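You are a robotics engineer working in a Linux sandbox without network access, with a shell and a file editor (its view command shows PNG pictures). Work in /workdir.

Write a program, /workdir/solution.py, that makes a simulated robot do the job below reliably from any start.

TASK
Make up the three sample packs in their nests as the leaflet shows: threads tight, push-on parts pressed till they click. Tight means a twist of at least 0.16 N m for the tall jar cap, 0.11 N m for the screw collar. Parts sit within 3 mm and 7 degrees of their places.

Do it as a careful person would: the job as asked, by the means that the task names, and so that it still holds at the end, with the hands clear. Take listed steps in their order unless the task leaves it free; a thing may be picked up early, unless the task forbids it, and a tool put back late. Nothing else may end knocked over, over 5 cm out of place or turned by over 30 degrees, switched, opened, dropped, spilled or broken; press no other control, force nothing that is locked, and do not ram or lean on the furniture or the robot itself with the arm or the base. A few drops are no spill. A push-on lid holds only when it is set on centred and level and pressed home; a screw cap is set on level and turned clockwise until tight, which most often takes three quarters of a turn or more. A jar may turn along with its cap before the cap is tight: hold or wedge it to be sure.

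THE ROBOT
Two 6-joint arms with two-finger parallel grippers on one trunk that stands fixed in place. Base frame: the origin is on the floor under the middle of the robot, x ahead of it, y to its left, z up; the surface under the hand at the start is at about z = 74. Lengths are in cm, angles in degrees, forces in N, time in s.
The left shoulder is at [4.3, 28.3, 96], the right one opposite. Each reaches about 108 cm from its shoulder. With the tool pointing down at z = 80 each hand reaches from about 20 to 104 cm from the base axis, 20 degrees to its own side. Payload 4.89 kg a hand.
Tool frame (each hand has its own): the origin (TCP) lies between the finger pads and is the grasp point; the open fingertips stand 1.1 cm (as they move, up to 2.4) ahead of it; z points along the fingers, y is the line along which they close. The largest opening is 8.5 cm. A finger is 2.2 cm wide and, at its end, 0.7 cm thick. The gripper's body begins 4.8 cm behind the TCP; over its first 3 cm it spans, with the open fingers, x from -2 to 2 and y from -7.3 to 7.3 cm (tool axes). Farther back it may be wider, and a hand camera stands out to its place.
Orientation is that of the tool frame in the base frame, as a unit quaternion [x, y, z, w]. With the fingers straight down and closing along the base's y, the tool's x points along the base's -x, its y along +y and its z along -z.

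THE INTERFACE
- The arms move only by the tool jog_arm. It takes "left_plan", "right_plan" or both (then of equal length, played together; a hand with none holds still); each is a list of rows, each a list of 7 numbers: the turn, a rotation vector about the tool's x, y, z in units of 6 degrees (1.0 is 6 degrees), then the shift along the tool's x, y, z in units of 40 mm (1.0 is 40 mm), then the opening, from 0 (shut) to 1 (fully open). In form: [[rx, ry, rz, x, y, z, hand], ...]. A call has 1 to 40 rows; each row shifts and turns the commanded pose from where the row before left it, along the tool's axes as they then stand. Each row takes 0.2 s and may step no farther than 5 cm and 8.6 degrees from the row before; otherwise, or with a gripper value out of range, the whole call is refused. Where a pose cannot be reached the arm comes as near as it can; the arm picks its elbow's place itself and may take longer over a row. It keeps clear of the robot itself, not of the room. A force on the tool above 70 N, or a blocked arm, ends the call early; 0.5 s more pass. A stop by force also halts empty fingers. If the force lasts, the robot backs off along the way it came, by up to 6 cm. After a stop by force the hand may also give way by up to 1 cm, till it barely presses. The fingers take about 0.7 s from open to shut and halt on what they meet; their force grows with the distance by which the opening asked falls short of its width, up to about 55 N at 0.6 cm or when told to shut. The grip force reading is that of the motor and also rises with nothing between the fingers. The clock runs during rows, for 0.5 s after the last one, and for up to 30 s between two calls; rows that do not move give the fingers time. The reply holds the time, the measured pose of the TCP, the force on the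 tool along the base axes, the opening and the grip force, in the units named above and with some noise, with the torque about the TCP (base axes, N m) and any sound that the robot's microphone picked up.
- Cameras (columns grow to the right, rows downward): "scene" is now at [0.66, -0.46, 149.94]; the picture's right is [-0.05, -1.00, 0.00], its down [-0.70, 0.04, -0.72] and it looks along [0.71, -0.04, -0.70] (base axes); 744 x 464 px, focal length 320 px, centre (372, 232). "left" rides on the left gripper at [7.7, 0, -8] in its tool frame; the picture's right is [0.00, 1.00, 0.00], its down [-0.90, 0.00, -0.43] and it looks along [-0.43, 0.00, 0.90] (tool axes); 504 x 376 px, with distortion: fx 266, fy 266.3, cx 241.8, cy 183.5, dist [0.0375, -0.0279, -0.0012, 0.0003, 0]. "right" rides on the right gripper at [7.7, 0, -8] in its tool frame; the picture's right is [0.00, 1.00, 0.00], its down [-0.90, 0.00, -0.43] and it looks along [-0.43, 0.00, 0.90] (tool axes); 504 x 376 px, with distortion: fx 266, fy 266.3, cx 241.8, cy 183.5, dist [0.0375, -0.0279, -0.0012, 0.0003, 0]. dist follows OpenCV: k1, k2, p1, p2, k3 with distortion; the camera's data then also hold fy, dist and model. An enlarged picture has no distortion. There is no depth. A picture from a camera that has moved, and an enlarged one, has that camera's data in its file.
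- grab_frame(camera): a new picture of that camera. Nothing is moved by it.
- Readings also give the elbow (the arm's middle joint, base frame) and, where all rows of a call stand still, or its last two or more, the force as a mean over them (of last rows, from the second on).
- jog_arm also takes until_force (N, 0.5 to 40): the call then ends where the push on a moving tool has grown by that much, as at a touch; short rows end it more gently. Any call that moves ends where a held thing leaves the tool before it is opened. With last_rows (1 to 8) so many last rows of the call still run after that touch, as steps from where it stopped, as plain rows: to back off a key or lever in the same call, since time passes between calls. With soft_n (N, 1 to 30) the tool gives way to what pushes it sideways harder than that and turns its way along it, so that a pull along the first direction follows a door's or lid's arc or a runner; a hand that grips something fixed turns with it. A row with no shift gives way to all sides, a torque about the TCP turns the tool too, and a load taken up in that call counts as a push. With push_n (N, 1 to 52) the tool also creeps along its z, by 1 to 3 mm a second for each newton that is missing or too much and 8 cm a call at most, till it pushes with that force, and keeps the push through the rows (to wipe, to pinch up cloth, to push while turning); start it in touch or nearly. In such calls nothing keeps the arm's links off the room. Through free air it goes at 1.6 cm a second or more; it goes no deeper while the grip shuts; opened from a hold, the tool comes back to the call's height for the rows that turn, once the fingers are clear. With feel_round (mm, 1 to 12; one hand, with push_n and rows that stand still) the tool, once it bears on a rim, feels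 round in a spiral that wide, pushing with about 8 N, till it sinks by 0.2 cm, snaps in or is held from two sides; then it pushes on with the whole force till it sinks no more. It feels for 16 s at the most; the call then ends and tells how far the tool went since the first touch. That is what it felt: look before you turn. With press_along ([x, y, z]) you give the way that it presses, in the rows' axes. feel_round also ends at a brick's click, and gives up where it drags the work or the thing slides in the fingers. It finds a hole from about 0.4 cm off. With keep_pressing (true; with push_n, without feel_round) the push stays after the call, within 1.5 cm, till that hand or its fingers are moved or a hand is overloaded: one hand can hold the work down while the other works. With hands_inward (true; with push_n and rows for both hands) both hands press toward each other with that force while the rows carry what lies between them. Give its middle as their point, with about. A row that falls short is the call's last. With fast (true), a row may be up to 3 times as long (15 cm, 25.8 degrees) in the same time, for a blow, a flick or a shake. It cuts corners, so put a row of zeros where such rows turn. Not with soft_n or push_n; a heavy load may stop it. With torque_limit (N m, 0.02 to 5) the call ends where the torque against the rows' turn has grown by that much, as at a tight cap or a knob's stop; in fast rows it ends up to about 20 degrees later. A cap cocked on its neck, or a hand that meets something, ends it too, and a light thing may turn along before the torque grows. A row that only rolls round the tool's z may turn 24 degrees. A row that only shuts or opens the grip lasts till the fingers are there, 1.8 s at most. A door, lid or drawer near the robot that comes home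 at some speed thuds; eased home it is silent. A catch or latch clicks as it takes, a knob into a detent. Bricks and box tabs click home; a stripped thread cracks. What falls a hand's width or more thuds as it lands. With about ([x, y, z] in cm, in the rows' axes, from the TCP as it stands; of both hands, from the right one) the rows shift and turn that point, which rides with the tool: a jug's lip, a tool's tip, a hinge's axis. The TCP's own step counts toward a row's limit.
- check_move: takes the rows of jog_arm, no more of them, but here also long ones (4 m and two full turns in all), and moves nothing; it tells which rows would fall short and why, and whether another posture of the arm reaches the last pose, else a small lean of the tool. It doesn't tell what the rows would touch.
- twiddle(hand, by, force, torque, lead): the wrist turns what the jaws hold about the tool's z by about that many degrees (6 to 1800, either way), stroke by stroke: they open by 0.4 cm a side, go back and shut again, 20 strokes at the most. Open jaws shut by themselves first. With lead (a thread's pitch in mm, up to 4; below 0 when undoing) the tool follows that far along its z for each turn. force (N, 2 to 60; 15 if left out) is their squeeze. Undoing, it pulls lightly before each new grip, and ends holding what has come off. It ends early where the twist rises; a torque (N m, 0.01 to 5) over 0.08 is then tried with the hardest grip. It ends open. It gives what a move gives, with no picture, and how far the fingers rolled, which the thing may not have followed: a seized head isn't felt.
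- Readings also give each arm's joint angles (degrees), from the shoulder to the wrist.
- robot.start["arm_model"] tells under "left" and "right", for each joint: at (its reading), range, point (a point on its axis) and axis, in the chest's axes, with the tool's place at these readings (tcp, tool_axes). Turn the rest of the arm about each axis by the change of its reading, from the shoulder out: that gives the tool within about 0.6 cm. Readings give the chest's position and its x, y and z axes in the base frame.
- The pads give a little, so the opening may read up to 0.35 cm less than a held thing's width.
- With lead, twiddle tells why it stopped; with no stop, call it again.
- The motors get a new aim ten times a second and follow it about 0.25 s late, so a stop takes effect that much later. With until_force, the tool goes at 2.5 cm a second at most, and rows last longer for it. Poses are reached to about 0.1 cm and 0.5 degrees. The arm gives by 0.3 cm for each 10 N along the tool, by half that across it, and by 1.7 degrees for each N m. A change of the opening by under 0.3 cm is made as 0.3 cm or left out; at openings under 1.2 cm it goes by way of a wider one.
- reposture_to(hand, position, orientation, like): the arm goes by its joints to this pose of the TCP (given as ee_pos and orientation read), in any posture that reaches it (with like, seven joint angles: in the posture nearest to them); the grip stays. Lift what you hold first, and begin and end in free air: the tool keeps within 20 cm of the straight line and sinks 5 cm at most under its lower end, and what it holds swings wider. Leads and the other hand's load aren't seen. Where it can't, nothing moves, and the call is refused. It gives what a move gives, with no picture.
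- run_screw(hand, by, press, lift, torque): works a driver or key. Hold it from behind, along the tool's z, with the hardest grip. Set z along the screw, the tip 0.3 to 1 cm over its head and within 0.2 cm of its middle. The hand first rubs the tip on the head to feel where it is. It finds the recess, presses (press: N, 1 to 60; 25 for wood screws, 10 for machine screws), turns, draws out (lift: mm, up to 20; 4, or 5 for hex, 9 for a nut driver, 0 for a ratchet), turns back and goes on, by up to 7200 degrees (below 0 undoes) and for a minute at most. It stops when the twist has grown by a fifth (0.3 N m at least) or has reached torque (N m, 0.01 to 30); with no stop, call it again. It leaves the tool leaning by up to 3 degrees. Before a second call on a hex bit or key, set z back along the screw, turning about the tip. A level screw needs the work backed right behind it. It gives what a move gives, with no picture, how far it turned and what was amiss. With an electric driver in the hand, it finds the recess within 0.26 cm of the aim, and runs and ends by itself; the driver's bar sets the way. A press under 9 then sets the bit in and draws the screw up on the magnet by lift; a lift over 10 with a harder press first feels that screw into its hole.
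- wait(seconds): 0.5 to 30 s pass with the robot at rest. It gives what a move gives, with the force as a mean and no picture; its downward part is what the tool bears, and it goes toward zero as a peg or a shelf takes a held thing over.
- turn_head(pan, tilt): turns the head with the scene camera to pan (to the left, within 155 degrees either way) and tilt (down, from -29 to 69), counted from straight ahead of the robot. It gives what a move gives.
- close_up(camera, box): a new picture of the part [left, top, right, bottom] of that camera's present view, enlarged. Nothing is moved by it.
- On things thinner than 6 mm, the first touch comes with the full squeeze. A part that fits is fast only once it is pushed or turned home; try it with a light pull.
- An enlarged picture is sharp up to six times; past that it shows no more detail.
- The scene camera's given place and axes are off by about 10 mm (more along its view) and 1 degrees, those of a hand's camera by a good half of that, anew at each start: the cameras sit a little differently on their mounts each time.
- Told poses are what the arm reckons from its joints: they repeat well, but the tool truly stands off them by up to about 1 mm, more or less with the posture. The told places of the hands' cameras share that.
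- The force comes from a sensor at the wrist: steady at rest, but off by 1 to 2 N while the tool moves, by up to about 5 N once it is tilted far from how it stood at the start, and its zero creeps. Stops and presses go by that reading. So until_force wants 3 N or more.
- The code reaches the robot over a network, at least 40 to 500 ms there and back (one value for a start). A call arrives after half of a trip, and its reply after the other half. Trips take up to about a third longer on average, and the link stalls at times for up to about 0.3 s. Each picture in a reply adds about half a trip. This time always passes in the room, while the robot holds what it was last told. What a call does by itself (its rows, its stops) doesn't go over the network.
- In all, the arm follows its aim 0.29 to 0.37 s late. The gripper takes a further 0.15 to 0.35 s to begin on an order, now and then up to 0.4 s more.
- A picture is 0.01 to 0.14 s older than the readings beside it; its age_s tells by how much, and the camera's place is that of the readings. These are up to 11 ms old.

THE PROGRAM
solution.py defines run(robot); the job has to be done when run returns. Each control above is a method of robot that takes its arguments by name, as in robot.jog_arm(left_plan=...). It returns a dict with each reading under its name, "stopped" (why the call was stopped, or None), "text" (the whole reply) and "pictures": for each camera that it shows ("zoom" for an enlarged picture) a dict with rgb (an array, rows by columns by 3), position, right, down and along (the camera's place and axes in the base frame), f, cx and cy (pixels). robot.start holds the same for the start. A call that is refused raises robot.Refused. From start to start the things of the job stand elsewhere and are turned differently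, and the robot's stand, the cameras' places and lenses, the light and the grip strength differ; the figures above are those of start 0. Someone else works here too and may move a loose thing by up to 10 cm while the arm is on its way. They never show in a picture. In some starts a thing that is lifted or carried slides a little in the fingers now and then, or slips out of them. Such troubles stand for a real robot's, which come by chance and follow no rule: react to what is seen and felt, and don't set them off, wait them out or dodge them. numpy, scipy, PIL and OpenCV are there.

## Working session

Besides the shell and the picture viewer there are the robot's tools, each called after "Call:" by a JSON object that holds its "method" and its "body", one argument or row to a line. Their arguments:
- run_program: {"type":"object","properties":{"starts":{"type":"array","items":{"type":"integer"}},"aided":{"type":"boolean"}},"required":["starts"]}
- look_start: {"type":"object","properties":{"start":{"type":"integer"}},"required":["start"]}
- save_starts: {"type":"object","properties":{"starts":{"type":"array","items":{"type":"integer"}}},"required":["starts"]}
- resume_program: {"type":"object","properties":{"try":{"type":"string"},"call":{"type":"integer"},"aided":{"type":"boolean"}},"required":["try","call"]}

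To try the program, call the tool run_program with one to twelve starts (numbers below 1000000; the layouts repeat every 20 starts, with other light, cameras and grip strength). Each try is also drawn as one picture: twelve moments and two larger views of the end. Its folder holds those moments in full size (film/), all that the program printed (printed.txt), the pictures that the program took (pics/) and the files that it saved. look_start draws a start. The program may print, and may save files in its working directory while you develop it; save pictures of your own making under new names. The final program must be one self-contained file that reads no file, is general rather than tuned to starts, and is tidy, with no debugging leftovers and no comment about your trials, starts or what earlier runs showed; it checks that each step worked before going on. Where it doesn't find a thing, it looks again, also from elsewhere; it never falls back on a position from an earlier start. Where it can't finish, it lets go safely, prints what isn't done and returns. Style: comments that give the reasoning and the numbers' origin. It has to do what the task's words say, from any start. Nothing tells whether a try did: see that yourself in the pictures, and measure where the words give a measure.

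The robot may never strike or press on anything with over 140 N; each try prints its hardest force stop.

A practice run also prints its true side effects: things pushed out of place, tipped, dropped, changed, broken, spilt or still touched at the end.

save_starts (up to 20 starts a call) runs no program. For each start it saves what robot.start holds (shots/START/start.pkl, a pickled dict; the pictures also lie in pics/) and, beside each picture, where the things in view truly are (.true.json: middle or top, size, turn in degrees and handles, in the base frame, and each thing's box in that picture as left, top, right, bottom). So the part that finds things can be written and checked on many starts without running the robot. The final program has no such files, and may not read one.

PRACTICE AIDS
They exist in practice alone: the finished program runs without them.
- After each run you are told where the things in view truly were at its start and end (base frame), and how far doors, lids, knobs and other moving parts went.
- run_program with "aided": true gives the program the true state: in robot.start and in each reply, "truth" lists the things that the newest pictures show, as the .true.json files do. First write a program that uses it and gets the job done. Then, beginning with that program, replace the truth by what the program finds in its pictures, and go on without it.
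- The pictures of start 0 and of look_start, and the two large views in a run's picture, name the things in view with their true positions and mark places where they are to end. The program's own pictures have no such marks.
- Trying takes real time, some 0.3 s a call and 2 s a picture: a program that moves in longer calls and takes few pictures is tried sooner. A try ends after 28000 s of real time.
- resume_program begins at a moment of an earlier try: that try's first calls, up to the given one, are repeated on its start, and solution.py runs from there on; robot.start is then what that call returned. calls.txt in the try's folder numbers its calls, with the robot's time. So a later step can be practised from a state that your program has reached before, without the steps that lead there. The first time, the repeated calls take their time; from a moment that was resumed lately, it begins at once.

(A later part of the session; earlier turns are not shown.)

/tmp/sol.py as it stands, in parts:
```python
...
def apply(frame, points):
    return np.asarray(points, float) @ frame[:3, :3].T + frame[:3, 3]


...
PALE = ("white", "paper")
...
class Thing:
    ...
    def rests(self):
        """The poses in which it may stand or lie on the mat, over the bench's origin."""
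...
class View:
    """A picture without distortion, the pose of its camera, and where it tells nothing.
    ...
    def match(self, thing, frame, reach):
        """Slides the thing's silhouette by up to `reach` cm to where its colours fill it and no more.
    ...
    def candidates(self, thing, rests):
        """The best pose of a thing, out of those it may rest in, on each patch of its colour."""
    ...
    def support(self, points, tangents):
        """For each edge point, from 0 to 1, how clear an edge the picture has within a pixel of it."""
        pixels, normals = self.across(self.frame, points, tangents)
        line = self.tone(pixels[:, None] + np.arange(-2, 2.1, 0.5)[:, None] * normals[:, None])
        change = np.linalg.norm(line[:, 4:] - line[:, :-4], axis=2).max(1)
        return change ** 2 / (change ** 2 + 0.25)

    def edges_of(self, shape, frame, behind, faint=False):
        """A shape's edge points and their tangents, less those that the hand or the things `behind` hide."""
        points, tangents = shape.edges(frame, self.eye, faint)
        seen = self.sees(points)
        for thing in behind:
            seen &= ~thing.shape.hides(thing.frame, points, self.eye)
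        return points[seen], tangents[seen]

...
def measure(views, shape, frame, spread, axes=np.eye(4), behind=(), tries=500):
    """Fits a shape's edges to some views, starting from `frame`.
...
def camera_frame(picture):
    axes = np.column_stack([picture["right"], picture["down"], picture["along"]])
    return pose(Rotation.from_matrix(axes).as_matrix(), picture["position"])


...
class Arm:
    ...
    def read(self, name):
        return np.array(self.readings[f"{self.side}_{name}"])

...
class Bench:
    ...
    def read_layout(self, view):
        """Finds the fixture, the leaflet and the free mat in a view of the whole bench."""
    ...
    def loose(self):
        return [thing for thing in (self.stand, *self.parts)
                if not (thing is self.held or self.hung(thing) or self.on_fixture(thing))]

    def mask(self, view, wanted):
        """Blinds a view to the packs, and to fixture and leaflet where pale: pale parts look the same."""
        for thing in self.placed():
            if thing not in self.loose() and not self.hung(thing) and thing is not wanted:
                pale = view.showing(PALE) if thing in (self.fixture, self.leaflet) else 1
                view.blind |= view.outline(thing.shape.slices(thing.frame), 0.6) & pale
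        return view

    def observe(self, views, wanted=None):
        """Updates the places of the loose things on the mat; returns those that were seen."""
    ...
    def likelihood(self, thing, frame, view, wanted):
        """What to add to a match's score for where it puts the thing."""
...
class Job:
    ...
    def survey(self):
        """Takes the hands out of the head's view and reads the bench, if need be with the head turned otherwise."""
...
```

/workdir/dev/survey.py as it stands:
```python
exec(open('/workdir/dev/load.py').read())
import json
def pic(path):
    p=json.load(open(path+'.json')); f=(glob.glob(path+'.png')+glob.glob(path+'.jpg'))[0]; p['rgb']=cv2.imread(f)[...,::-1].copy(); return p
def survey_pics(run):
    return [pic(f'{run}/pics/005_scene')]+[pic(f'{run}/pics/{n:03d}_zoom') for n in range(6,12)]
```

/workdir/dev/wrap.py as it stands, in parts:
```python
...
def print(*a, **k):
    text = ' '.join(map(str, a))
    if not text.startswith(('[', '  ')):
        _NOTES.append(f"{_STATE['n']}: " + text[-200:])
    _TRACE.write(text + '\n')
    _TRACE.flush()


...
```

```bash
cd /workdir; ls shots/18 shots/18/pics; python3 - <<'E'
import json,glob
for s in (18,38,318):
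    t=json.load(open(glob.glob(f'shots/{s}/pics/*scene.true.json')[0]))
    print(s,type(t))
    items=t if isinstance(t,list) else t.get('things',t)
    for x in items: print('  ',x['name'],x.get('centre'),x.get('yaw'))
E
ls -d runs/*/pics/011_zoom.json | wc -l; ls -d runs/*/pics/011_zoom.json | cut -d/ -f2 | cut -d_ -f1 | uniq -c | tr '\n' ' '
```

```text
shots/18:
pics
start.pkl

shots/18/pics:
000_left.json
000_left.png
000_left.true.json
000_right.json
000_right.png
000_right.true.json
000_scene.json
000_scene.png
000_scene.true.json
18 <class 'dict'>
   square jar [59.2, 31.4, 76.3] 128.0
   refill pod [83.9, 3.3, 76.2] 152.0
   sealing disc [80.2, 27.6, 75.0] 136.0
   square bottle [48.4, -18.1, 78.0] 124.0
   dip tube pump [75.1, -25.9, 79.2] -116.0
   airless barrel [84.5, -7.6, 77.9] 63.0
   follower piston [61.1, -24.8, 74.8] 66.0
   tall jar cap [56.9, 14.5, 75.5] 12.0
   screw collar [86.5, -46.1, 74.9] -143.0
   spout head [62.2, -33.4, 75.0] 165.0
   airless pump [93.2, -30.0, 75.8] 162.0
   airless actuator [87.1, 14.6, 74.8] 163.0
   blue overcap [87.9, 25.1, 75.5] -79.0
   dip tube stand [75.1, -25.9, 77.6] -116.0
   leaflet [101.0, -2.7, 87.3] -88.0
38 <class 'dict'>
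   square jar [59.2, 31.4, 76.3] 128.0
   refill pod [83.9, 3.3, 76.2] 152.0
   sealing disc [80.2, 27.6, 75.0] 136.0
   square bottle [48.4, -18.0, 78.0] 124.0
   dip tube pump [75.1, -25.9, 79.2] -116.0
   airless barrel [84.5, -7.5, 77.9] 64.0
   follower piston [61.1, -24.8, 74.8] 66.0
   tall jar cap [56.9, 14.5, 75.5] 12.0
   screw collar [86.6, -46.1, 74.9] -143.0
   spout head [62.2, -33.4, 75.0] 165.0
   airless pump [93.2, -30.0, 75.8] 162.0
   airless actuator [87.1, 14.6, 74.8] 163.0
   blue overcap [87.9, 25.1, 75.5] -79.0
   dip tube stand [75.1, -25.9, 77.6] -116.0
318 <class 'dict'>
   square jar [59.2, 31.4, 76.3] 128.0
   refill pod [83.9, 3.3, 76.2] 152.0
   sealing disc [80.2, 27.6, 75.0] 136.0
   square bottle [48.4, -18.1, 78.0] 124.0
   dip tube pump [75.1, -25.9, 79.2] -116.0
   airless barrel [84.5, -7.6, 77.9] 63.0
   follower piston [61.1, -24.8, 74.8] 66.0
   tall jar cap [56.9, 14.5, 75.5] 12.0
   screw collar [86.5, -46.1, 74.9] -143.0
   spout head [62.2, -33.4, 75.0] 165.0
   airless pump [93.2, -30.0, 75.8] 162.0
   airless actuator [87.1, 14.6, 74.8] 163.0
   blue overcap [87.9, 25.1, 75.5] -79.0
   dip tube stand [75.1, -25.9, 77.6] -116.0
145
      4 012       1 013       2 015       4 016       4 017       4 018       4 019       4 020       8 021       4 022       4 023       4 024       8 025       4 029      12 032      12 033       2 034      12 035       4 042       8 043      12 044      12 045      12 046 
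```

```bash
cd /workdir; nproc; cat > dev/surveyeval.py <<'E'
exec(open('/workdir/dev/survey.py').read())
import re,os
from multiprocessing import Pool
def truth(start):
    out={}
    for s in range(start%20,400,20):
        f=glob.glob(f'/workdir/shots/{s}/pics/*scene.true.json')
        if f:
            t=json.load(open(f[0])); t=t if isinstance(t,list) else t.get('things',t)
            for x in t: out.setdefault(x['name'],np.array(x['centre']))
    return out
def one(run):
    try:
        P=survey_pics(run)
    except Exception as e:
        return run,None
    T=truth(int(run.split('start')[1]))
    b=Bench(); v=View(P[0],camera_frame(P[0])); b.read_layout(v)
    t0=time.process_time()
    b.observe([View(p,camera_frame(p),v.mat) for p in P[1:]])
    dt=time.process_time()-t0
    E={p.name:(apply(p.frame,p.shape.middle)-T[p.name])[:2] for p in b.parts if p.frame is not None and p.name in T}
    off=np.median(list(E.values()),axis=0)
    bad=[f'{n} off {np.linalg.norm(e-off):.0f}' for n,e in E.items() if np.linalg.norm(e-off)>3]+[p.name+' none' for p in b.parts if p.frame is None]
    return run,(bad,dt)
if __name__=='__main__':
    runs=sorted(os.path.dirname(os.path.dirname(f)) for f in glob.glob('/workdir/runs/*/pics/011_zoom.json'))
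    with Pool(int(sys.argv[1]) if len(sys.argv)>1 else 4) as pool:
        R=pool.map(one,runs,1)
    print(len([r for r in R if r[1]]),'surveys; mean s',np.mean([r[1][1] for r in R if r[1]]))
    for run,r in R:
        if r and r[0]: print(run.split('/')[-1],r[0])
E
export OPENBLAS_NUM_THREADS=1; time python3 dev/surveyeval.py $(nproc)
```

```text
2
140 surveys; mean s 1.9547385319857133
025_start40 ['airless pump off 111']
029_start62 ['airless pump off 101']
032_start103 ['airless pump off 20']
035_start10815 ['refill pod off 3']
042_start10815 ['refill pod off 3']
043_start20003 ['airless pump off 21']
043_start322 ['airless pump off 101']
044_start50002 ['airless pump off 102']
046_start710638 ['sealing disc off 61', 'airless pump off 61']
046_start710843 ['airless pump off 22']
046_start711157 ['airless pump off 38']
real	3m30.221s
user	6m4.203s
sys	0m14.824s
```

```bash
cd /workdir; cat > dev/surveycand.py <<'E'
exec(open('/workdir/dev/surveyeval.py').read().split("def one")[0])
def one(run):
    try: P=survey_pics(run)
    except Exception as e: return []
    T=truth(int(run.split('start')[1]))
    b=Bench(); v=View(P[0],camera_frame(P[0])); b.read_layout(v)
    views=[View(p,camera_frame(p),v.mat) for p in P[1:]]
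    C=[]
    for k,view in enumerate(views):
        b.mask(view,None)
        for thing in b.loose():
            for frame,score in view.candidates(thing,thing.rests()):
                if score+b.likelihood(thing,frame,view,False)>0.35: C.append(dict(run=run,k=k,thing=thing,frame=frame,score=score))
    best={}
    for c in C:
        if c['score']>best.get(c['thing'].name,dict(score=0))['score']: best[c['thing'].name]=c
    off=np.median([(apply(c['frame'],c['thing'].shape.middle)-T[n])[:2] for n,c in best.items() if n in T],axis=0)
    out=[]
    for c in C:
        th,view=c['thing'],views[c['k']]
        m=apply(c['frame'],th.shape.middle)[:2]-off
        d={n:np.linalg.norm(m-t[:2]) for n,t in T.items() if n not in('leaflet','dip tube pump')}
        n=min(d,key=d.get)
        r=dict(run=run,k=c['k'],name=th.name,frame=c['frame'],score=c['score'],near=n,dist=d[n],own=d.get(th.name,99))
        if th.colours==PALE:
            f,share=measure([view],th.shape,c['frame'],[0.2,0.2,0.01,0,0,0],tries=200)
            e=view.edges_of(th.shape,f,[]); r['share']=share; r['support']=view.support(*e).mean() if len(e[0]) else 0; r['fit']=f
        out.append(r)
    return out
if __name__=='__main__':
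    runs=sorted(os.path.dirname(os.path.dirname(f)) for f in glob.glob('/workdir/runs/*/pics/011_zoom.json'))
    with Pool(2) as pool: R=sum(pool.map(one,runs,1),[])
    pickle.dump(R,open('/tmp/cands.pkl','wb')); print(len(R))
E
export OPENBLAS_NUM_THREADS=1; time python3 dev/surveycand.py
python3 - <<'E'
import pickle,numpy as np,collections
R=pickle.load(open('/tmp/cands.pkl','rb'))
for name in ('sealing disc','airless pump','airless actuator','dip tube stand'):
    print(name)
    g=collections.defaultdict(list)
    for r in R:
        if r['name']==name: g['TRUE' if r['own']<3 else r['near'] if r['dist']<4 else 'nothing'].append((r['score'],r['share'],r['support']))
    for k,v in g.items():
        v=np.array(v); print('   %-18s n=%4d'%(k,len(v)),*['%s %s'%(n,np.round(np.quantile(v[:,i],[0,.05,.5,.95,1]),2)) for i,n in enumerate(('score','share','supp'))])
E
```

```text
9436
sealing disc
   airless actuator   n= 309 score [0.35 0.39 0.45 0.51 0.55] share [0.26 0.31 0.41 0.56 0.84] supp [0.39 0.44 0.52 0.68 0.93]
   TRUE               n= 297 score [0.36 0.49 0.9  0.96 0.97] share [0.48 0.68 0.82 0.96 0.99] supp [0.77 0.88 0.94 0.98 1.  ]
   dip tube stand     n= 389 score [0.35 0.4  0.47 0.57 0.64] share [0.31 0.39 0.5  0.69 0.93] supp [0.51 0.54 0.64 0.93 0.98]
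   airless pump       n= 265 score [0.36 0.51 0.61 0.69 0.72] share [0.35 0.4  0.49 0.6  0.75] supp [0.52 0.58 0.66 0.76 0.92]
   nothing            n= 176 score [0.35 0.38 0.43 0.51 0.58] share [0.16 0.27 0.41 0.54 0.6 ] supp [0.29 0.41 0.54 0.66 0.83]
   airless barrel     n=   5 score [0.36 0.37 0.42 0.43 0.43] share [0.37 0.39 0.5  0.55 0.55] supp [0.55 0.55 0.57 0.59 0.59]
   square bottle      n=  45 score [0.35 0.36 0.41 0.49 0.54] share [0.3  0.31 0.36 0.46 0.51] supp [0.43 0.47 0.55 0.67 0.78]
   screw collar       n=  12 score [0.43 0.43 0.44 0.48 0.51] share [0.4  0.42 0.53 0.59 0.59] supp [0.54 0.55 0.6  0.66 0.68]
   refill pod         n=   1 score [0.36 0.36 0.36 0.36 0.36] share [0.58 0.58 0.58 0.58 0.58] supp [0.92 0.92 0.92 0.92 0.92]
airless pump
   airless actuator   n= 313 score [0.35 0.42 0.48 0.52 0.53] share [0.18 0.23 0.31 0.6  0.76] supp [0.29 0.32 0.38 0.72 0.83]
   sealing disc       n= 291 score [0.35 0.45 0.6  0.67 0.77] share [0.36 0.42 0.53 0.63 0.72] supp [0.55 0.67 0.78 0.85 0.92]
   dip tube stand     n= 326 score [0.36 0.44 0.55 0.62 0.67] share [0.32 0.39 0.48 0.63 0.72] supp [0.42 0.53 0.62 0.81 0.87]
   TRUE               n= 263 score [0.4  0.51 0.64 0.79 0.88] share [0.2  0.3  0.76 0.88 0.93] supp [0.35 0.44 0.9  0.94 0.95]
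   airless barrel     n=  71 score [0.38 0.41 0.54 0.6  0.61] share [0.17 0.3  0.48 0.66 0.74] supp [0.22 0.37 0.52 0.66 0.7 ]
   nothing            n= 509 score [0.35 0.42 0.52 0.58 0.64] share [0.16 0.26 0.4  0.54 0.68] supp [0.25 0.41 0.57 0.68 0.73]
   square bottle      n=  51 score [0.36 0.37 0.42 0.46 0.5 ] share [0.31 0.35 0.42 0.52 0.55] supp [0.52 0.55 0.65 0.72 0.77]
   refill pod         n=  20 score [0.36 0.36 0.39 0.41 0.42] share [0.46 0.48 0.56 0.65 0.7 ] supp [0.77 0.77 0.8  0.94 0.94]
   screw collar       n=  18 score [0.51 0.53 0.57 0.59 0.64] share [0.38 0.38 0.49 0.62 0.63] supp [0.55 0.56 0.71 0.75 0.76]
   spout head         n=   1 score [0.36 0.36 0.36 0.36 0.36] share [0.35 0.35 0.35 0.35 0.35] supp [0.51 0.51 0.51 0.51 0.51]
airless actuator
   TRUE               n= 313 score [0.36 0.65 0.93 0.95 0.96] share [0.66 0.87 0.95 1.   1.  ] supp [0.84 0.91 0.96 0.98 0.99]
   sealing disc       n= 298 score [0.35 0.42 0.48 0.56 0.64] share [0.29 0.44 0.55 0.71 0.86] supp [0.41 0.66 0.73 0.82 0.99]
   dip tube stand     n= 221 score [0.37 0.42 0.49 0.55 0.62] share [0.24 0.44 0.58 0.73 0.95] supp [0.15 0.58 0.69 0.85 0.95]
   airless pump       n= 269 score [0.35 0.43 0.49 0.54 0.59] share [0.31 0.41 0.65 0.81 0.89] supp [0.44 0.53 0.83 0.93 0.97]
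   airless barrel     n=  45 score [0.37 0.37 0.44 0.56 0.58] share [0.33 0.36 0.5  0.63 0.69] supp [0.43 0.47 0.64 0.75 0.76]
   refill pod         n= 193 score [0.35 0.36 0.44 0.6  0.63] share [0.39 0.47 0.59 0.74 0.78] supp [0.65 0.75 0.87 0.91 0.93]
   nothing            n= 544 score [0.35 0.37 0.48 0.64 0.77] share [0.17 0.36 0.58 0.73 0.83] supp [0.25 0.47 0.75 0.88 0.96]
   square bottle      n= 102 score [0.36 0.38 0.59 0.73 0.82] share [0.23 0.33 0.52 0.68 0.77] supp [0.46 0.52 0.8  0.91 0.95]
   screw collar       n=  20 score [0.39 0.39 0.44 0.53 0.58] share [0.48 0.49 0.61 0.67 0.7 ] supp [0.55 0.65 0.81 0.92 0.94]
dip tube stand
   nothing            n=  32 score [0.35 0.36 0.39 0.48 0.48] share [0.16 0.18 0.3  0.44 0.54] supp [0.25 0.28 0.47 0.61 0.64]
   sealing disc       n= 229 score [0.35 0.36 0.4  0.48 0.52] share [0.07 0.08 0.15 0.58 0.76] supp [0.12 0.13 0.2  0.68 0.83]
   TRUE               n= 431 score [0.35 0.43 0.75 0.9  0.94] share [0.42 0.7  0.82 0.91 1.  ] supp [0.51 0.76 0.85 0.91 0.98]
   airless barrel     n=  20 score [0.35 0.38 0.43 0.47 0.48] share [0.23 0.23 0.32 0.36 0.45] supp [0.26 0.3  0.36 0.4  0.54]
   dip tube stand     n=   3 score [0.4 0.4 0.4 0.4 0.4] share [0.33 0.33 0.35 0.4  0.41] supp [0.34 0.34 0.35 0.4  0.41]
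   airless pump       n=   2 score [0.36 0.36 0.37 0.38 0.38] share [0.12 0.12 0.12 0.12 0.12] supp [0.16 0.17 0.17 0.18 0.18]
real	4m18.845s
user	7m55.201s
sys	0m15.016s
```

```bash
cd /workdir; cat > dev/surveycand2.py <<'E'
exec(open('/workdir/dev/surveyeval.py').read().split("def one")[0])
import collections
R=pickle.load(open('/tmp/cands.pkl','rb'))
G=collections.defaultdict(list)
for r in R: G[r['run']].append(r)
def one(run):
    P=survey_pics(run)
    b=Bench(); v=View(P[0],camera_frame(P[0])); b.read_layout(v)
    views=[b.mask(View(p,camera_frame(p),v.mat),None) for p in P[1:]]
    things={t.name:t for t in b.loose()}
    for r in G[run]:
        th,view=things[r['name']],views[r['k']]
        if r['score']<0.42: continue
        t0=time.process_time()
        f,share=measure([view],th.shape,r['frame'],[0.45,0.45,0.01,0,0,6 if th.period else 0],tries=300)
        e=view.edges_of(th.shape,f,[]); s=view.support(*e) if len(e[0]) else np.zeros(1)
        r.update(share2=share,supp2=s.mean(),n2=len(s),fit2=f,dt=time.process_time()-t0,score2=view.match(th,f,0)[1])
    return G[run]
if __name__=='__main__':
    with Pool(2) as pool: R=sum(pool.map(one,sorted(G),1),[])
    pickle.dump(R,open('/tmp/cands2.pkl','wb')); print(len(R))
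E
export OPENBLAS_NUM_THREADS=1; time python3 dev/surveycand2.py
python3 - <<'E'
import pickle,numpy as np,collections
R=[r for r in pickle.load(open('/tmp/cands2.pkl','rb')) if 'share2' in r]
print('ms per measure',1000*np.mean([r['dt'] for r in R]),'per survey',len(R)/140)
for name in sorted({r['name'] for r in R}):
    print(name)
    g=collections.defaultdict(list)
    for r in R:
        if r['name']==name: g['TRUE' if r['own']<3 else r['near'] if r['dist']<4 else 'nothing'].append((r['score'],r['share2'],r['supp2']))
    for k,v in g.items():
        v=np.array(v); print('   %-18s n=%4d'%(k,len(v)),*['%s %s'%(n,np.round(np.quantile(v[:,i],[0,.05,.5,.95,1]),2)) for i,n in enumerate(('score','share','supp'))])
E
```

```text
9436
ms per measure 24.12546945762909 per survey 59.17142857142857
airless actuator
   TRUE               n= 312 score [0.45 0.67 0.93 0.95 0.96] share [0.66 0.87 0.95 1.   1.  ] supp [0.84 0.91 0.96 0.98 0.99]
   sealing disc       n= 281 score [0.42 0.43 0.48 0.57 0.64] share [0.39 0.44 0.55 0.73 0.86] supp [0.61 0.67 0.73 0.82 0.99]
   dip tube stand     n= 206 score [0.42 0.43 0.5  0.55 0.62] share [0.3  0.46 0.58 0.78 0.9 ] supp [0.3  0.59 0.69 0.86 0.95]
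   airless pump       n= 260 score [0.42 0.45 0.49 0.54 0.59] share [0.48 0.56 0.69 0.84 0.95] supp [0.71 0.74 0.85 0.94 0.98]
   refill pod         n= 127 score [0.42 0.42 0.46 0.61 0.63] share [0.48 0.52 0.64 0.75 0.77] supp [0.76 0.83 0.88 0.92 0.93]
   nothing            n= 447 score [0.42 0.44 0.49 0.64 0.77] share [0.29 0.45 0.59 0.79 0.97] supp [0.4  0.55 0.75 0.88 0.96]
   airless barrel     n=  31 score [0.42 0.42 0.51 0.56 0.58] share [0.44 0.49 0.62 0.71 0.74] supp [0.56 0.58 0.71 0.76 0.79]
   square bottle      n=  84 score [0.42 0.43 0.64 0.73 0.82] share [0.39 0.47 0.61 0.73 0.81] supp [0.61 0.69 0.81 0.91 0.99]
   screw collar       n=  11 score [0.44 0.44 0.48 0.55 0.58] share [0.58 0.59 0.64 0.82 0.84] supp [0.69 0.7  0.83 0.95 0.98]
airless barrel
   nothing            n=  29 score [0.43 0.45 0.57 0.61 0.61] share [0.25 0.28 0.32 0.41 0.43] supp [0.39 0.39 0.49 0.52 0.53]
   TRUE               n= 199 score [0.46 0.56 0.87 0.93 0.95] share [0.43 0.61 0.76 0.89 0.94] supp [0.53 0.61 0.7  0.82 0.86]
airless pump
   airless actuator   n= 296 score [0.42 0.44 0.48 0.52 0.53] share [0.21 0.28 0.49 0.61 0.72] supp [0.34 0.38 0.58 0.66 0.84]
   sealing disc       n= 280 score [0.43 0.52 0.6  0.67 0.77] share [0.35 0.44 0.53 0.65 0.73] supp [0.62 0.68 0.78 0.85 0.92]
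   TRUE               n= 262 score [0.44 0.52 0.64 0.79 0.88] share [0.54 0.67 0.78 0.89 0.93] supp [0.71 0.8  0.89 0.94 0.95]
   airless barrel     n=  67 score [0.42 0.49 0.54 0.6  0.61] share [0.37 0.38 0.52 0.67 0.74] supp [0.39 0.44 0.55 0.67 0.71]
   dip tube stand     n= 315 score [0.42 0.47 0.55 0.62 0.67] share [0.33 0.41 0.49 0.65 0.74] supp [0.49 0.53 0.62 0.8  0.87]
   nothing            n= 486 score [0.42 0.44 0.52 0.58 0.64] share [0.21 0.3  0.43 0.56 0.83] supp [0.29 0.46 0.59 0.69 0.77]
   square bottle      n=  25 score [0.42 0.42 0.44 0.49 0.5 ] share [0.34 0.4  0.5  0.54 0.55] supp [0.64 0.64 0.7  0.75 0.76]
   screw collar       n=  18 score [0.51 0.53 0.57 0.59 0.64] share [0.37 0.42 0.51 0.6  0.62] supp [0.6  0.64 0.71 0.75 0.75]
blue overcap
   TRUE               n= 303 score [0.43 0.56 0.91 0.94 0.94] share [0.55 0.67 0.89 1.   1.  ] supp [0.72 0.77 0.81 0.84 0.89]
   airless barrel     n=  68 score [0.48 0.54 0.6  0.63 0.64] share [0.55 0.6  0.7  0.78 0.79] supp [0.45 0.47 0.54 0.7  0.73]
   nothing            n=  20 score [0.5  0.52 0.55 0.6  0.61] share [0.62 0.63 0.72 0.83 0.87] supp [0.63 0.64 0.76 0.82 0.82]
   follower piston    n=   2 score [0.44 0.44 0.44 0.44 0.44] share [0.29 0.29 0.33 0.36 0.37] supp [0.43 0.43 0.45 0.47 0.47]
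dip tube stand
   sealing disc       n=  83 score [0.42 0.42 0.45 0.49 0.52] share [0.09 0.12 0.17 0.48 0.59] supp [0.15 0.17 0.22 0.63 0.74]
   TRUE               n= 412 score [0.43 0.5  0.75 0.91 0.94] share [0.61 0.72 0.83 0.9  1.  ] supp [0.67 0.78 0.85 0.9  0.97]
   airless barrel     n=  12 score [0.42 0.42 0.45 0.47 0.48] share [0.33 0.33 0.36 0.45 0.47] supp [0.34 0.35 0.39 0.46 0.48]
   nothing            n=  10 score [0.42 0.42 0.47 0.48 0.48] share [0.22 0.24 0.32 0.41 0.44] supp [0.35 0.37 0.5  0.58 0.6 ]
follower piston
   TRUE               n= 291 score [0.42 0.53 0.92 0.95 0.96] share [0.69 0.82 0.97 1.   1.  ] supp [0.88 0.93 0.95 0.97 0.98]
refill pod
   TRUE               n= 280 score [0.42 0.5  0.81 0.87 0.89] share [0.68 0.77 0.97 1.   1.  ] supp [0.84 0.89 0.92 0.94 0.98]
   refill pod         n=   2 score [0.86 0.86 0.86 0.86 0.86] share [0.59 0.59 0.61 0.62 0.62] supp [0.91 0.91 0.91 0.91 0.91]
screw collar
   TRUE               n= 343 score [0.44 0.61 0.92 0.95 0.96] share [0.57 0.71 0.84 0.92 0.97] supp [0.83 0.94 0.96 0.98 0.99]
   tall jar cap       n=  77 score [0.42 0.42 0.48 0.52 0.54] share [0.13 0.14 0.23 0.51 0.65] supp [0.25 0.28 0.39 0.65 0.75]
   nothing            n=   4 score [0.44 0.44 0.46 0.47 0.47] share [0.35 0.36 0.42 0.52 0.53] supp [0.61 0.62 0.64 0.64 0.64]
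   screw collar       n=   1 score [0.47 0.47 0.47 0.47 0.47] share [0.51 0.51 0.51 0.51 0.51] supp [0.66 0.66 0.66 0.66 0.66]
sealing disc
   airless actuator   n= 249 score [0.42 0.42 0.46 0.52 0.55] share [0.27 0.35 0.45 0.54 0.72] supp [0.4  0.46 0.54 0.63 0.75]
   TRUE               n= 290 score [0.42 0.58 0.9  0.96 0.97] share [0.5  0.68 0.82 0.96 0.99] supp [0.77 0.88 0.94 0.97 1.  ]
   dip tube stand     n= 322 score [0.42 0.43 0.48 0.58 0.64] share [0.35 0.41 0.51 0.73 0.85] supp [0.52 0.57 0.64 0.91 0.96]
   airless pump       n= 261 score [0.45 0.52 0.61 0.69 0.72] share [0.35 0.4  0.5  0.6  0.86] supp [0.53 0.59 0.69 0.77 0.95]
   nothing            n= 105 score [0.42 0.42 0.45 0.53 0.58] share [0.22 0.33 0.44 0.56 0.59] supp [0.37 0.44 0.55 0.79 0.86]
   airless barrel     n=   4 score [0.42 0.42 0.43 0.43 0.43] share [0.48 0.48 0.49 0.54 0.55] supp [0.56 0.56 0.57 0.62 0.62]
   square bottle      n=  22 score [0.43 0.44 0.47 0.54 0.54] share [0.32 0.33 0.44 0.53 0.54] supp [0.49 0.5  0.7  0.82 0.83]
   screw collar       n=  12 score [0.43 0.43 0.44 0.48 0.51] share [0.42 0.44 0.54 0.61 0.61] supp [0.53 0.57 0.64 0.67 0.68]
spout head
   TRUE               n= 268 score [0.45 0.64 0.8  0.88 0.92] share [0.64 0.78 0.97 1.   1.  ] supp [0.81 0.92 0.98 0.99 0.99]
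   nothing            n= 184 score [0.42 0.47 0.58 0.69 0.7 ] share [0.35 0.46 0.58 0.67 0.78] supp [0.48 0.61 0.73 0.84 0.88]
square bottle
   TRUE               n= 279 score [0.42 0.54 0.86 0.94 0.95] share [0.44 0.7  0.83 0.95 1.  ] supp [0.78 0.92 0.94 0.97 0.98]
   nothing            n=   1 score [0.54 0.54 0.54 0.54 0.54] share [0.44 0.44 0.44 0.44 0.44] supp [0.51 0.51 0.51 0.51 0.51]
square jar
   TRUE               n= 287 score [0.43 0.53 0.9  0.95 0.96] share [0.47 0.66 0.95 0.99 1.  ] supp [0.71 0.91 0.94 0.96 0.97]
tall jar cap
   TRUE               n= 339 score [0.42 0.53 0.93 0.96 0.97] share [0.42 0.6  0.87 0.96 1.  ] supp [0.76 0.84 0.89 0.93 0.96]
   nothing            n=   3 score [0.43 0.43 0.44 0.44 0.44] share [0.45 0.46 0.55 0.57 0.58] supp [0.62 0.62 0.64 0.65 0.65]
   screw collar       n=  14 score [0.46 0.46 0.47 0.49 0.49] share [0.2  0.27 0.43 0.51 0.51] supp [0.46 0.47 0.54 0.6  0.61]
real	3m10.798s
user	5m56.700s
sys	0m12.763s
```

```bash
cd /workdir; cat > /tmp/greedy.py <<'E'
import pickle,numpy as np,collections
R=[r for r in pickle.load(open('/tmp/cands2.pkl','rb')) if 'share2' in r]
G=collections.defaultdict(list)
for r in R: G[r['run']].append(r)
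rng=np.random.default_rng(0)
def assign(C,key,noise):
    seen={}
    for r in sorted(C,key=lambda r:-key(r)-noise*rng.standard_normal()):
        spot=r['near'] if r['dist']<4 else None
        if r['name'] in seen or (spot and spot in [s for s,_ in seen.values()]): continue
        seen[r['name']]=(spot,r['own'])
    return [n for n,(s,o) in seen.items() if o>4]
for label,key in (('score',lambda r:r['score']),('+.5share',lambda r:r['score']+.5*r['share2']),('+share',lambda r:r['score']+r['share2']),('+2share',lambda r:r['score']+2*r['share2']),('+supp',lambda r:r['score']+r['supp2']),('+both',lambda r:r['score']+r['supp2']+r['share2']),('share',lambda r:r['share2'])):
    out=[]
    for noise in (0,0.03,0.06):
        sc=dict(score=1,share=1).get(label,1.4)
        bad=collections.Counter(n for _ in range(1 if noise==0 else 20) for run,C in G.items() for n in assign(C,key,noise*sc))
        out.append(dict(bad))
    print(label,*out,sep='\n    ')
E
python3 /tmp/greedy.py
```

```text
score
    {'airless pump': 16, 'sealing disc': 1}
    {'airless pump': 411, 'spout head': 16, 'sealing disc': 18}
    {'airless pump': 608, 'sealing disc': 30, 'spout head': 101, 'airless actuator': 3}
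+.5share
    {'airless pump': 1}
    {'airless pump': 21, 'sealing disc': 5}
    {'airless pump': 123, 'spout head': 17, 'sealing disc': 14, 'airless actuator': 2}
+share
    {'airless pump': 1}
    {'airless pump': 15}
    {'sealing disc': 5, 'airless pump': 21, 'dip tube stand': 3, 'spout head': 2, 'blue overcap': 2}
+2share
    {'blue overcap': 1, 'airless pump': 1}
    {'blue overcap': 18, 'airless pump': 15}
    {'blue overcap': 15, 'airless pump': 14, 'sealing disc': 7, 'dip tube stand': 7, 'airless actuator': 1}
+supp
    {}
    {'airless actuator': 2, 'airless pump': 7}
    {'airless actuator': 11, 'airless pump': 59, 'spout head': 10, 'sealing disc': 3, 'dip tube stand': 1}
+both
    {}
    {'airless pump': 2}
    {'airless pump': 3, 'sealing disc': 4, 'dip tube stand': 4, 'blue overcap': 3, 'airless actuator': 1}
share
    {'blue overcap': 2, 'airless actuator': 3, 'airless pump': 3, 'sealing disc': 4, 'dip tube stand': 3}
    {'blue overcap': 51, 'airless actuator': 83, 'airless pump': 74, 'sealing disc': 59, 'dip tube stand': 37, 'airless barrel': 3}
    {'sealing disc': 83, 'dip tube stand': 28, 'blue overcap': 57, 'airless actuator': 143, 'airless pump': 135, 'spout head': 1, 'tall jar cap': 1, 'airless barrel': 3}
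```

```bash
cd /workdir; ls runs/*/views.pkl | wc -l; ls runs/*/views.pkl | cut -d/ -f2 | cut -d_ -f1 | uniq -c | tr '\n' ' '; ls dev; cat dev/index.py 2>/dev/null | head -40; sed -n 1,210p src/d_arm.py
```

```text
24
      2 015       4 016       4 017       2 019       4 020       4 022       4 024 c1.py
c2.py
c3.py
calls.py
case.py
drift.py
drop.py
ed.py
exp1.py
fallen.py
faults.py
labeldata.py
labeleval.py
lib0.py
load.py
mats.py
mk.sh
mont.py
moved.py
pics.py
plans.py
refine.py
replay.py
resume.py
resume.txt
screwlog.py
screws.py
shapefit.py
show.py
slides.py
studies.py
survey.py
surveycand.py
surveycand2.py
surveyeval.py
turned.py
vis.py
wrap.py


# ---------------------------------------------------------------------------
# Arms and hands
# ---------------------------------------------------------------------------

DOWN = spin(y=180)  # fingers down, closing along y, the hand's camera on the robot's side
OPEN = 8.5


class Trouble(Exception):
    """A step did not work as it should; it can be tried again after a new look."""


def tip(gap):
    """How far the fingertips stand ahead of the TCP: they swing on links 5.75 cm long."""
    return np.sqrt(5.75 ** 2 - (3.7 - (8.53 - gap) / 2) ** 2) - 3.3


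def finger_line(gap):
    """One finger from the pad's tip round its back to the palm, as (half thickness, y, z)."""
    y, z = gap / 2, tip(gap)
    return np.array([(1.1, y, z), (1.1, y + 0.7, z), (1.1, y + 1.35, z - 0.6), (1.15, y + 1.35, z - 4.0),
                     (1.4, y + 3.1, z - 4.6), (1.8, 6.2 + 0.1 * gap, -6.4 - 0.3 * gap), (2.0, 0.0, -8.2)])


def mirrored(points, sides=(1, -1)):
    return np.vstack([np.asarray(points) * [x, y, 1] for x in (1, -1) for y in sides])


def hand_pieces(gap):
    """The convex pieces of the hand that its own camera sees."""
    line, heel = finger_line(gap), (1.2, gap / 2, tip(gap) - 4.2)
    return [mirrored([*piece, heel], [side]) for piece in (line[:4], line[3:]) for side in (1, -1)] + [
        mirrored([(1.5, 2.0, -4.8), (2.0, 4.2, -8.2)])]


def hand_points(gap):
    """Points on the hand's outside, close enough that no part fits between them."""
    line = finger_line(gap)
    fingers = np.vstack([np.linspace(a, b, count) for a, b, count in zip(line, line[1:], (2, 2, 5, 3, 7))])
    body = [apply(spin(z=a), (3.8, 0, z)) for a in range(0, 360, 30) for z in (-10, -14, -18)]
    # The camera is a 2.4 cm cube on a bracket and may sit 1 cm off; a plug block stands opposite.
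    camera = [(x, y, z) for x, z in ((5, -10), (6, -8.5), (7.5, -7.3), (9, -7.3), (10.3, -10), (-3.5, -8.2),
                                     (-5.5, -8.2), (-5.5, -12)) for y in (-1.5, 0, 1.5)]
    return np.vstack([mirrored(fingers), mirrored(fingers * [0, 1, 1])[:2 * len(fingers)],
                      mirrored([(1.5, 0, -4.8), (1.5, 2, -4.8)]), body, camera])


def camera_frame(picture):
    axes = np.column_stack([picture["right"], picture["down"], picture["along"]])
    return pose(Rotation.from_matrix(axes).as_matrix(), picture["position"])


def enlarge(robot, camera, lens, frame, points):
    """An enlarged picture that takes in these points, as far as the camera's field allows."""
    local = apply(inverse(frame), points)
    pixels = lens["f"] * local[:, :2] / np.maximum(local[:, 2:], 1) + [lens["cx"], lens["cy"]]
    full = np.array(lens["rgb"].shape[1::-1])
    # Past six times an enlargement shows no more.
    size = full * np.clip((np.ptp(pixels, axis=0) / full).max(), 1 / 6, 1)
    corner = np.clip((pixels.min(0) + pixels.max(0) - size) / 2, 0, full - size)
    box = [int(round(value)) for value in (*corner, *corner + size)]
    return robot.close_up(camera=camera, box=box)["pictures"]["zoom"]


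class Arm:
    """One arm with its hand and camera. `readings` is shared by both and holds the latest reply."""

    TURNING = [0, 1, 3, 4, 5, 6]  # the third of the seven told joints is a dummy

    def __init__(self, robot, readings, side):
        self.robot, self.readings, self.side = robot, readings, side
        self.sign = 1 if side == "left" else -1
        model = robot.start["arm_model"][side]
        chest = pose(np.transpose(robot.start["chest axes"]), robot.start["chest position"])
        self.home, self.home_frame = np.array(model["at"])[self.TURNING], self.frame
        self.hinges = apply(chest, model["point"])[self.TURNING]
        self.axes = np.array(model["axis"])[self.TURNING] @ chest[:3, :3].T
        # Near their ends joints leave no room to correct; a straight elbow also moves in jerks.
        self.limits = np.array(model["range"])[self.TURNING] + [8, -8]
        # Drawn in before its own shoulder, it is out of the other arm's way and of the head's view.
        self.parking = shift(36, 40 * self.sign, TABLE + 36) @ DOWN
        self.lens = robot.start["pictures"][side]
        self.mount = inverse(self.frame) @ camera_frame(self.lens)
        self.mat = View(self.lens, camera_frame(self.lens)).mat  # its colour in this hand's camera
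        self.opening = OPEN
        self.clicked = False
        self.load = None  # the part in the hand
        self.hold = None  # its pose in the tool's frame
        self.width = 0.0  # the gap that the fingers shut to on it

    def read(self, name):
        return np.array(self.readings[f"{self.side}_{name}"])

    @property
    def frame(self):
        return pose(Rotation.from_quat(self.read("orientation")).as_matrix(), self.read("ee_pos"))

    @property
    def joints(self):
        return self.read("joint angles")[self.TURNING]

    def forward(self, joints):
        """Tool poses, joint positions and joint axes for rows of joint angles."""
        moved, hinges, axes = np.tile(np.eye(4), (len(joints), 1, 1)), [], []
        for hinge, axis, angles in zip(self.hinges, self.axes, (joints - self.home).T):
            hinges.append(moved[:, :3, :3] @ hinge + moved[:, :3, 3])
            axes.append(moved[:, :3, :3] @ axis)
            turn = np.tile(np.eye(4), (len(joints), 1, 1))
            turn[:, :3, :3] = Rotation.from_rotvec(np.outer(angles, axis), degrees=True).as_matrix()
            moved = moved @ shift(*hinge) @ turn @ shift(*-hinge)
        return moved @ self.home_frame, np.stack(hinges, 1), np.stack(axes, 1)

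    def solve(self, frames):
        """Joint angles for tool poses, in the posture that the arm began in, and which are in reach."""
        frames = np.asarray(frames)
        joints = np.tile(self.home, (len(frames), 1))
        # The last joint starts out where it would stand for a tool that points straight down.
        joints[:, 5] += self.axes[5, 2] * np.array([yaw(f @ inverse(self.home_frame)) for f in frames])
        for _ in range(16):
            reached, hinges, axes = self.forward(joints)
            miss = frames[:, :3, 3] - reached[:, :3, 3]
            # A turn of one radian weighs like 25 cm, the length of the hand.
            miss = np.c_[miss, 25 * np.radians(rotvec(frames @ np.linalg.inv(reached)))]
            slopes = np.concatenate([np.cross(axes, reached[:, None, :3, 3] - hinges), 25 * axes], 2)
            step = np.linalg.solve(slopes @ slopes.transpose(0, 2, 1) + np.eye(6), slopes @ miss[..., None])
            step = np.degrees(step[..., 0])
            joints += step / np.maximum(abs(step).max(1, keepdims=True) / 25, 1)
            joints[:, 2] = np.maximum(joints[:, 2], 5)
        joints[:, 5] = wrap(joints[:, 5])
        within = ((joints > self.limits[:, 0]) & (joints < self.limits[:, 1])).all(1)
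        return joints, within & (np.linalg.norm(miss, axis=1) < 0.05)

    def outside(self, frames, joints, points):
        """These points of the hand, and the undersides of the wrist's housings, at each pose."""
        hand = points @ frames[:, :3, :3].transpose(0, 2, 1) + frames[:, None, :3, 3]
        housing = np.array([(0, 0, -6.5)] + [apply(spin(z=a), (7, 0, -3)) for a in range(0, 360, 60)])
        wrist = self.forward(joints)[1][:, 3:, None] + housing
        return np.concatenate([hand, wrist.reshape(len(frames), -1, 3)], 1)

    def jog(self, rows, **options):
        plan = [[*map(float, row), float(self.opening / OPEN)] for row in rows]
        self.readings.update(self.robot.jog_arm(**{f"{self.side}_plan": plan}, **options))
        self.clicked |= any(sound in self.readings["text"] for sound in ("snap", "click"))
        if self.load and self.read("finger_gap") < self.width - 0.4:
            raise Trouble(f"the {self.load.name} has slipped")
        return self.readings["stopped"]

    def rest(self, rows, **options):
        return self.jog([[0] * 6] * rows, **options)

    def jaws(self, opening):
        self.opening = min(opening, OPEN)
        self.rest(1)

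    def follow(self, frames, step=4.8, **options):
        """Straight lines through the poses; a pose given twice makes a row of rest.

        Returns why the arm was stopped, or None.
        """
        while frames:
            track = [self.frame]
            for goal in frames:
                here = track[-1]
                turn, way = rotvec(inverse(here) @ goal), goal[:3, 3] - here[:3, 3]
                count = int(max(np.linalg.norm(way) / step, np.linalg.norm(turn) / 8.4)) + 1
                track += [shift(*way * k / count) @ here @ spin(*turn * k / count) for k in range(1, count + 1)]
            moves = [inverse(a) @ b for a, b in zip(track, track[1:41])]
            stopped = self.jog([[*rotvec(move) / 6, *move[:3, 3] / 4] for move in moves], **options)
            # An empty hand that comes off a pressed part can read as a loss; it then goes on from there.
            if stopped and (self.load or "left the tool" not in stopped):
                return stopped
            frames = track[np.argmin([self.miss(frame) for frame in track[:41]]) + 2 if stopped else 41:]
        return None

    def miss(self, goal):
        """How far the fingers are from a pose; a degree counts as the 0.1 cm it makes over their length."""
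        error = inverse(goal) @ self.frame
        return max(np.linalg.norm(error[:3, 3]), 0.1 * np.linalg.norm(rotvec(error)))

    def move(self, frames, step=4.8):
        """Goes through the poses and comes to rest at the last."""
        stopped = self.follow([*frames, frames[-1], frames[-1]], step)
        if not stopped and self.miss(frames[-1]) > 0.3:
            # After a push the rows start from an aim that lies deeper than the hand.
            stopped = self.follow([frames[-1]] * 3, step)
        if self.miss(frames[-1]) > 0.6:
            if stopped:
                self.follow([shift(z=3) @ self.frame], step=1.0)
            raise Trouble(f"the {self.side} arm did not get where it should")

    def trim(self, goal):
        """A move ends within some 0.1 cm; a second small one halves that."""
        for _ in range(3):
            if self.miss(goal) > 0.06:
                self.follow([goal, goal], step=1.0)

    def look(self, points, margin):
        """A view of these points and `margin` cm round them."""
        camera = self.frame @ self.mount
        around = margin * np.array([camera[:3, 0], -camera[:3, 0], camera[:3, 1], -camera[:3, 1]])
        points = (np.reshape(points, (-1, 1, 3)) + around).reshape(-1, 3)
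        view = View(enlarge(self.robot, self.side, self.lens, camera, points), camera, self.mat)
        pieces = hand_pieces(float(self.read("finger_gap")))
        view.blind |= view.outline([apply(self.frame, piece) for piece in pieces], 0.2)
        return view
```

```bash
cd /workdir; cat dev/show.py; sed -n 1,30p dev/labeldata.py; ls runs/*/recs.pkl | cut -d/ -f2 | cut -d_ -f1 | uniq -c | tr '\n' ' '; grep -h "look_round -> True" -B1 runs/0{32,33,42,43,45}_*/trace.txt | grep -v '^--' | paste - - | grep -E "disc|airless pump|actuator" | sed -E 's/.*share ([0-9.]+).*True ([a-z ]+) at.*tilt ([0-9]+) .*/\2 \1/' | sort | awk '{k=$1" "$2; a[k]=a[k]" "$3} END{for(k in a) print k, a[k]}'
```

```text
"""show.py RUN lo hi [RUN lo hi ...]: raw hand pictures of those calls."""
exec(open('/workdir/dev/load.py').read())
exec(open('/workdir/dev/replay.py').read().split('def source')[0])
ims=[]
a=sys.argv[1:]
for d,lo,hi in zip(a[::3],a[1::3],a[2::3]):
    f=Fake('/workdir/runs/'+d)
    for (n,k),p in sorted(f.files.items()):
        if int(lo)<=n<=int(hi) and k=='zoom':
            im=cv2.imread(p)[...,::-1]
            if f.log[n][1]['camera']!='scene': im=im[::-1,::-1]
            im=cv2.resize(im,(400,300),interpolation=cv2.INTER_AREA)
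            cv2.putText(im,f'{d[-2:]}:{n}',(4,18),0,0.6,(255,255,0),2); ims.append(im)
sheet(ims,min(len(ims),4 if len(ims)%3 else 3) if len(ims)<=12 else 5,flip=False,sc=1 if len(ims)<=12 else 0.8)
exec(open('/workdir/dev/load.py').read())
import json,os
out=[]
for rp in sorted(glob.glob('/workdir/runs/*/recs.pkl')):
    run=os.path.dirname(rp)
    try: R=pickle.load(open(rp,'rb'))
    except Exception as e: continue
    files=[(f,json.load(open(f))) for f in sorted(glob.glob(run+'/pics/*zoom.json'))]
    def file_of(r):
        for f,j in files:
            if np.allclose(j['position'],r['pic']['position'],atol=.011) and abs(j['f']-r['pic']['f'])<.11 and abs(j['cx']-r['pic']['cx'])<.11 and abs(j['age_s']-r['pic']['age_s'])<.002:
                return (glob.glob(f[:-5]+'.png')+glob.glob(f[:-5]+'.jpg')+[None])[0]
    mats={}
    for r in R:
        want=r['part']=='airless barrel' and ('look_at_seat' in r['callers'] or 'find_front' in r['callers']) and 'airless barrel' in r['fresh']
        if r['side'] in mats and not want: continue
        f=file_of(r)
        if not f: continue
        p=dict(r['pic']); p['rgb']=cv2.imread(f)[...,::-1].copy()
        if r['side'] not in mats:
            mats[r['side']]=View(p,np.eye(4)).mat
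        if not want: continue
        t=r['truth']['airless barrel']
        if t['tilt']>3: continue
        v=View(p,r['tool']@r['mount'],mats[r['side']])
        v.blind|=v.outline([apply(r['tool'],q) for q in hand_pieces(r['gap'])],0.2)
        b=bench_of(r); part=part_of(b,'airless barrel')
        seat='look_at_seat' in r['callers']
        start=b.seat(part) if seat else part.frame
        start=shift(*start[:3,3])@spin(z=t['yaw']+90)
      8 021       4 022       4 023       4 024       8 025       1 028       4 029       1 030       1 031       2 034       4 042       8 043      12 045 airless pump  0.80 0.80 0.81 0.81 0.81 0.82 0.82 0.82 0.82 0.83 0.83 0.84 0.85 0.85 0.86 0.86 0.88 0.88 0.89 0.89 0.90 0.90 0.92
airless actuator  0.85 0.94 0.95 0.95 0.97 0.97 0.97 0.98 0.98 1.00 1.00 1.00 1.00 1.00 1.00 1.00 1.00 1.00 1.00 1.00 1.00 1.00 1.00 1.00 1.00 1.00
[ 290  607.9]
[ 282  570.2]
[ 259  506.5]
sealing disc  0.88 0.94 0.96 0.97 0.97 0.97 0.97 0.97 0.97 0.98 0.98 0.98 0.98 0.98 0.98 0.99 0.99 0.99 0.99 0.99 0.99 0.99 0.99 1.00 1.00 1.00 1.00grep: runs/032_*/trace.txt: No such file or directory
grep: runs/033_*/trace.txt: No such file or directory
```

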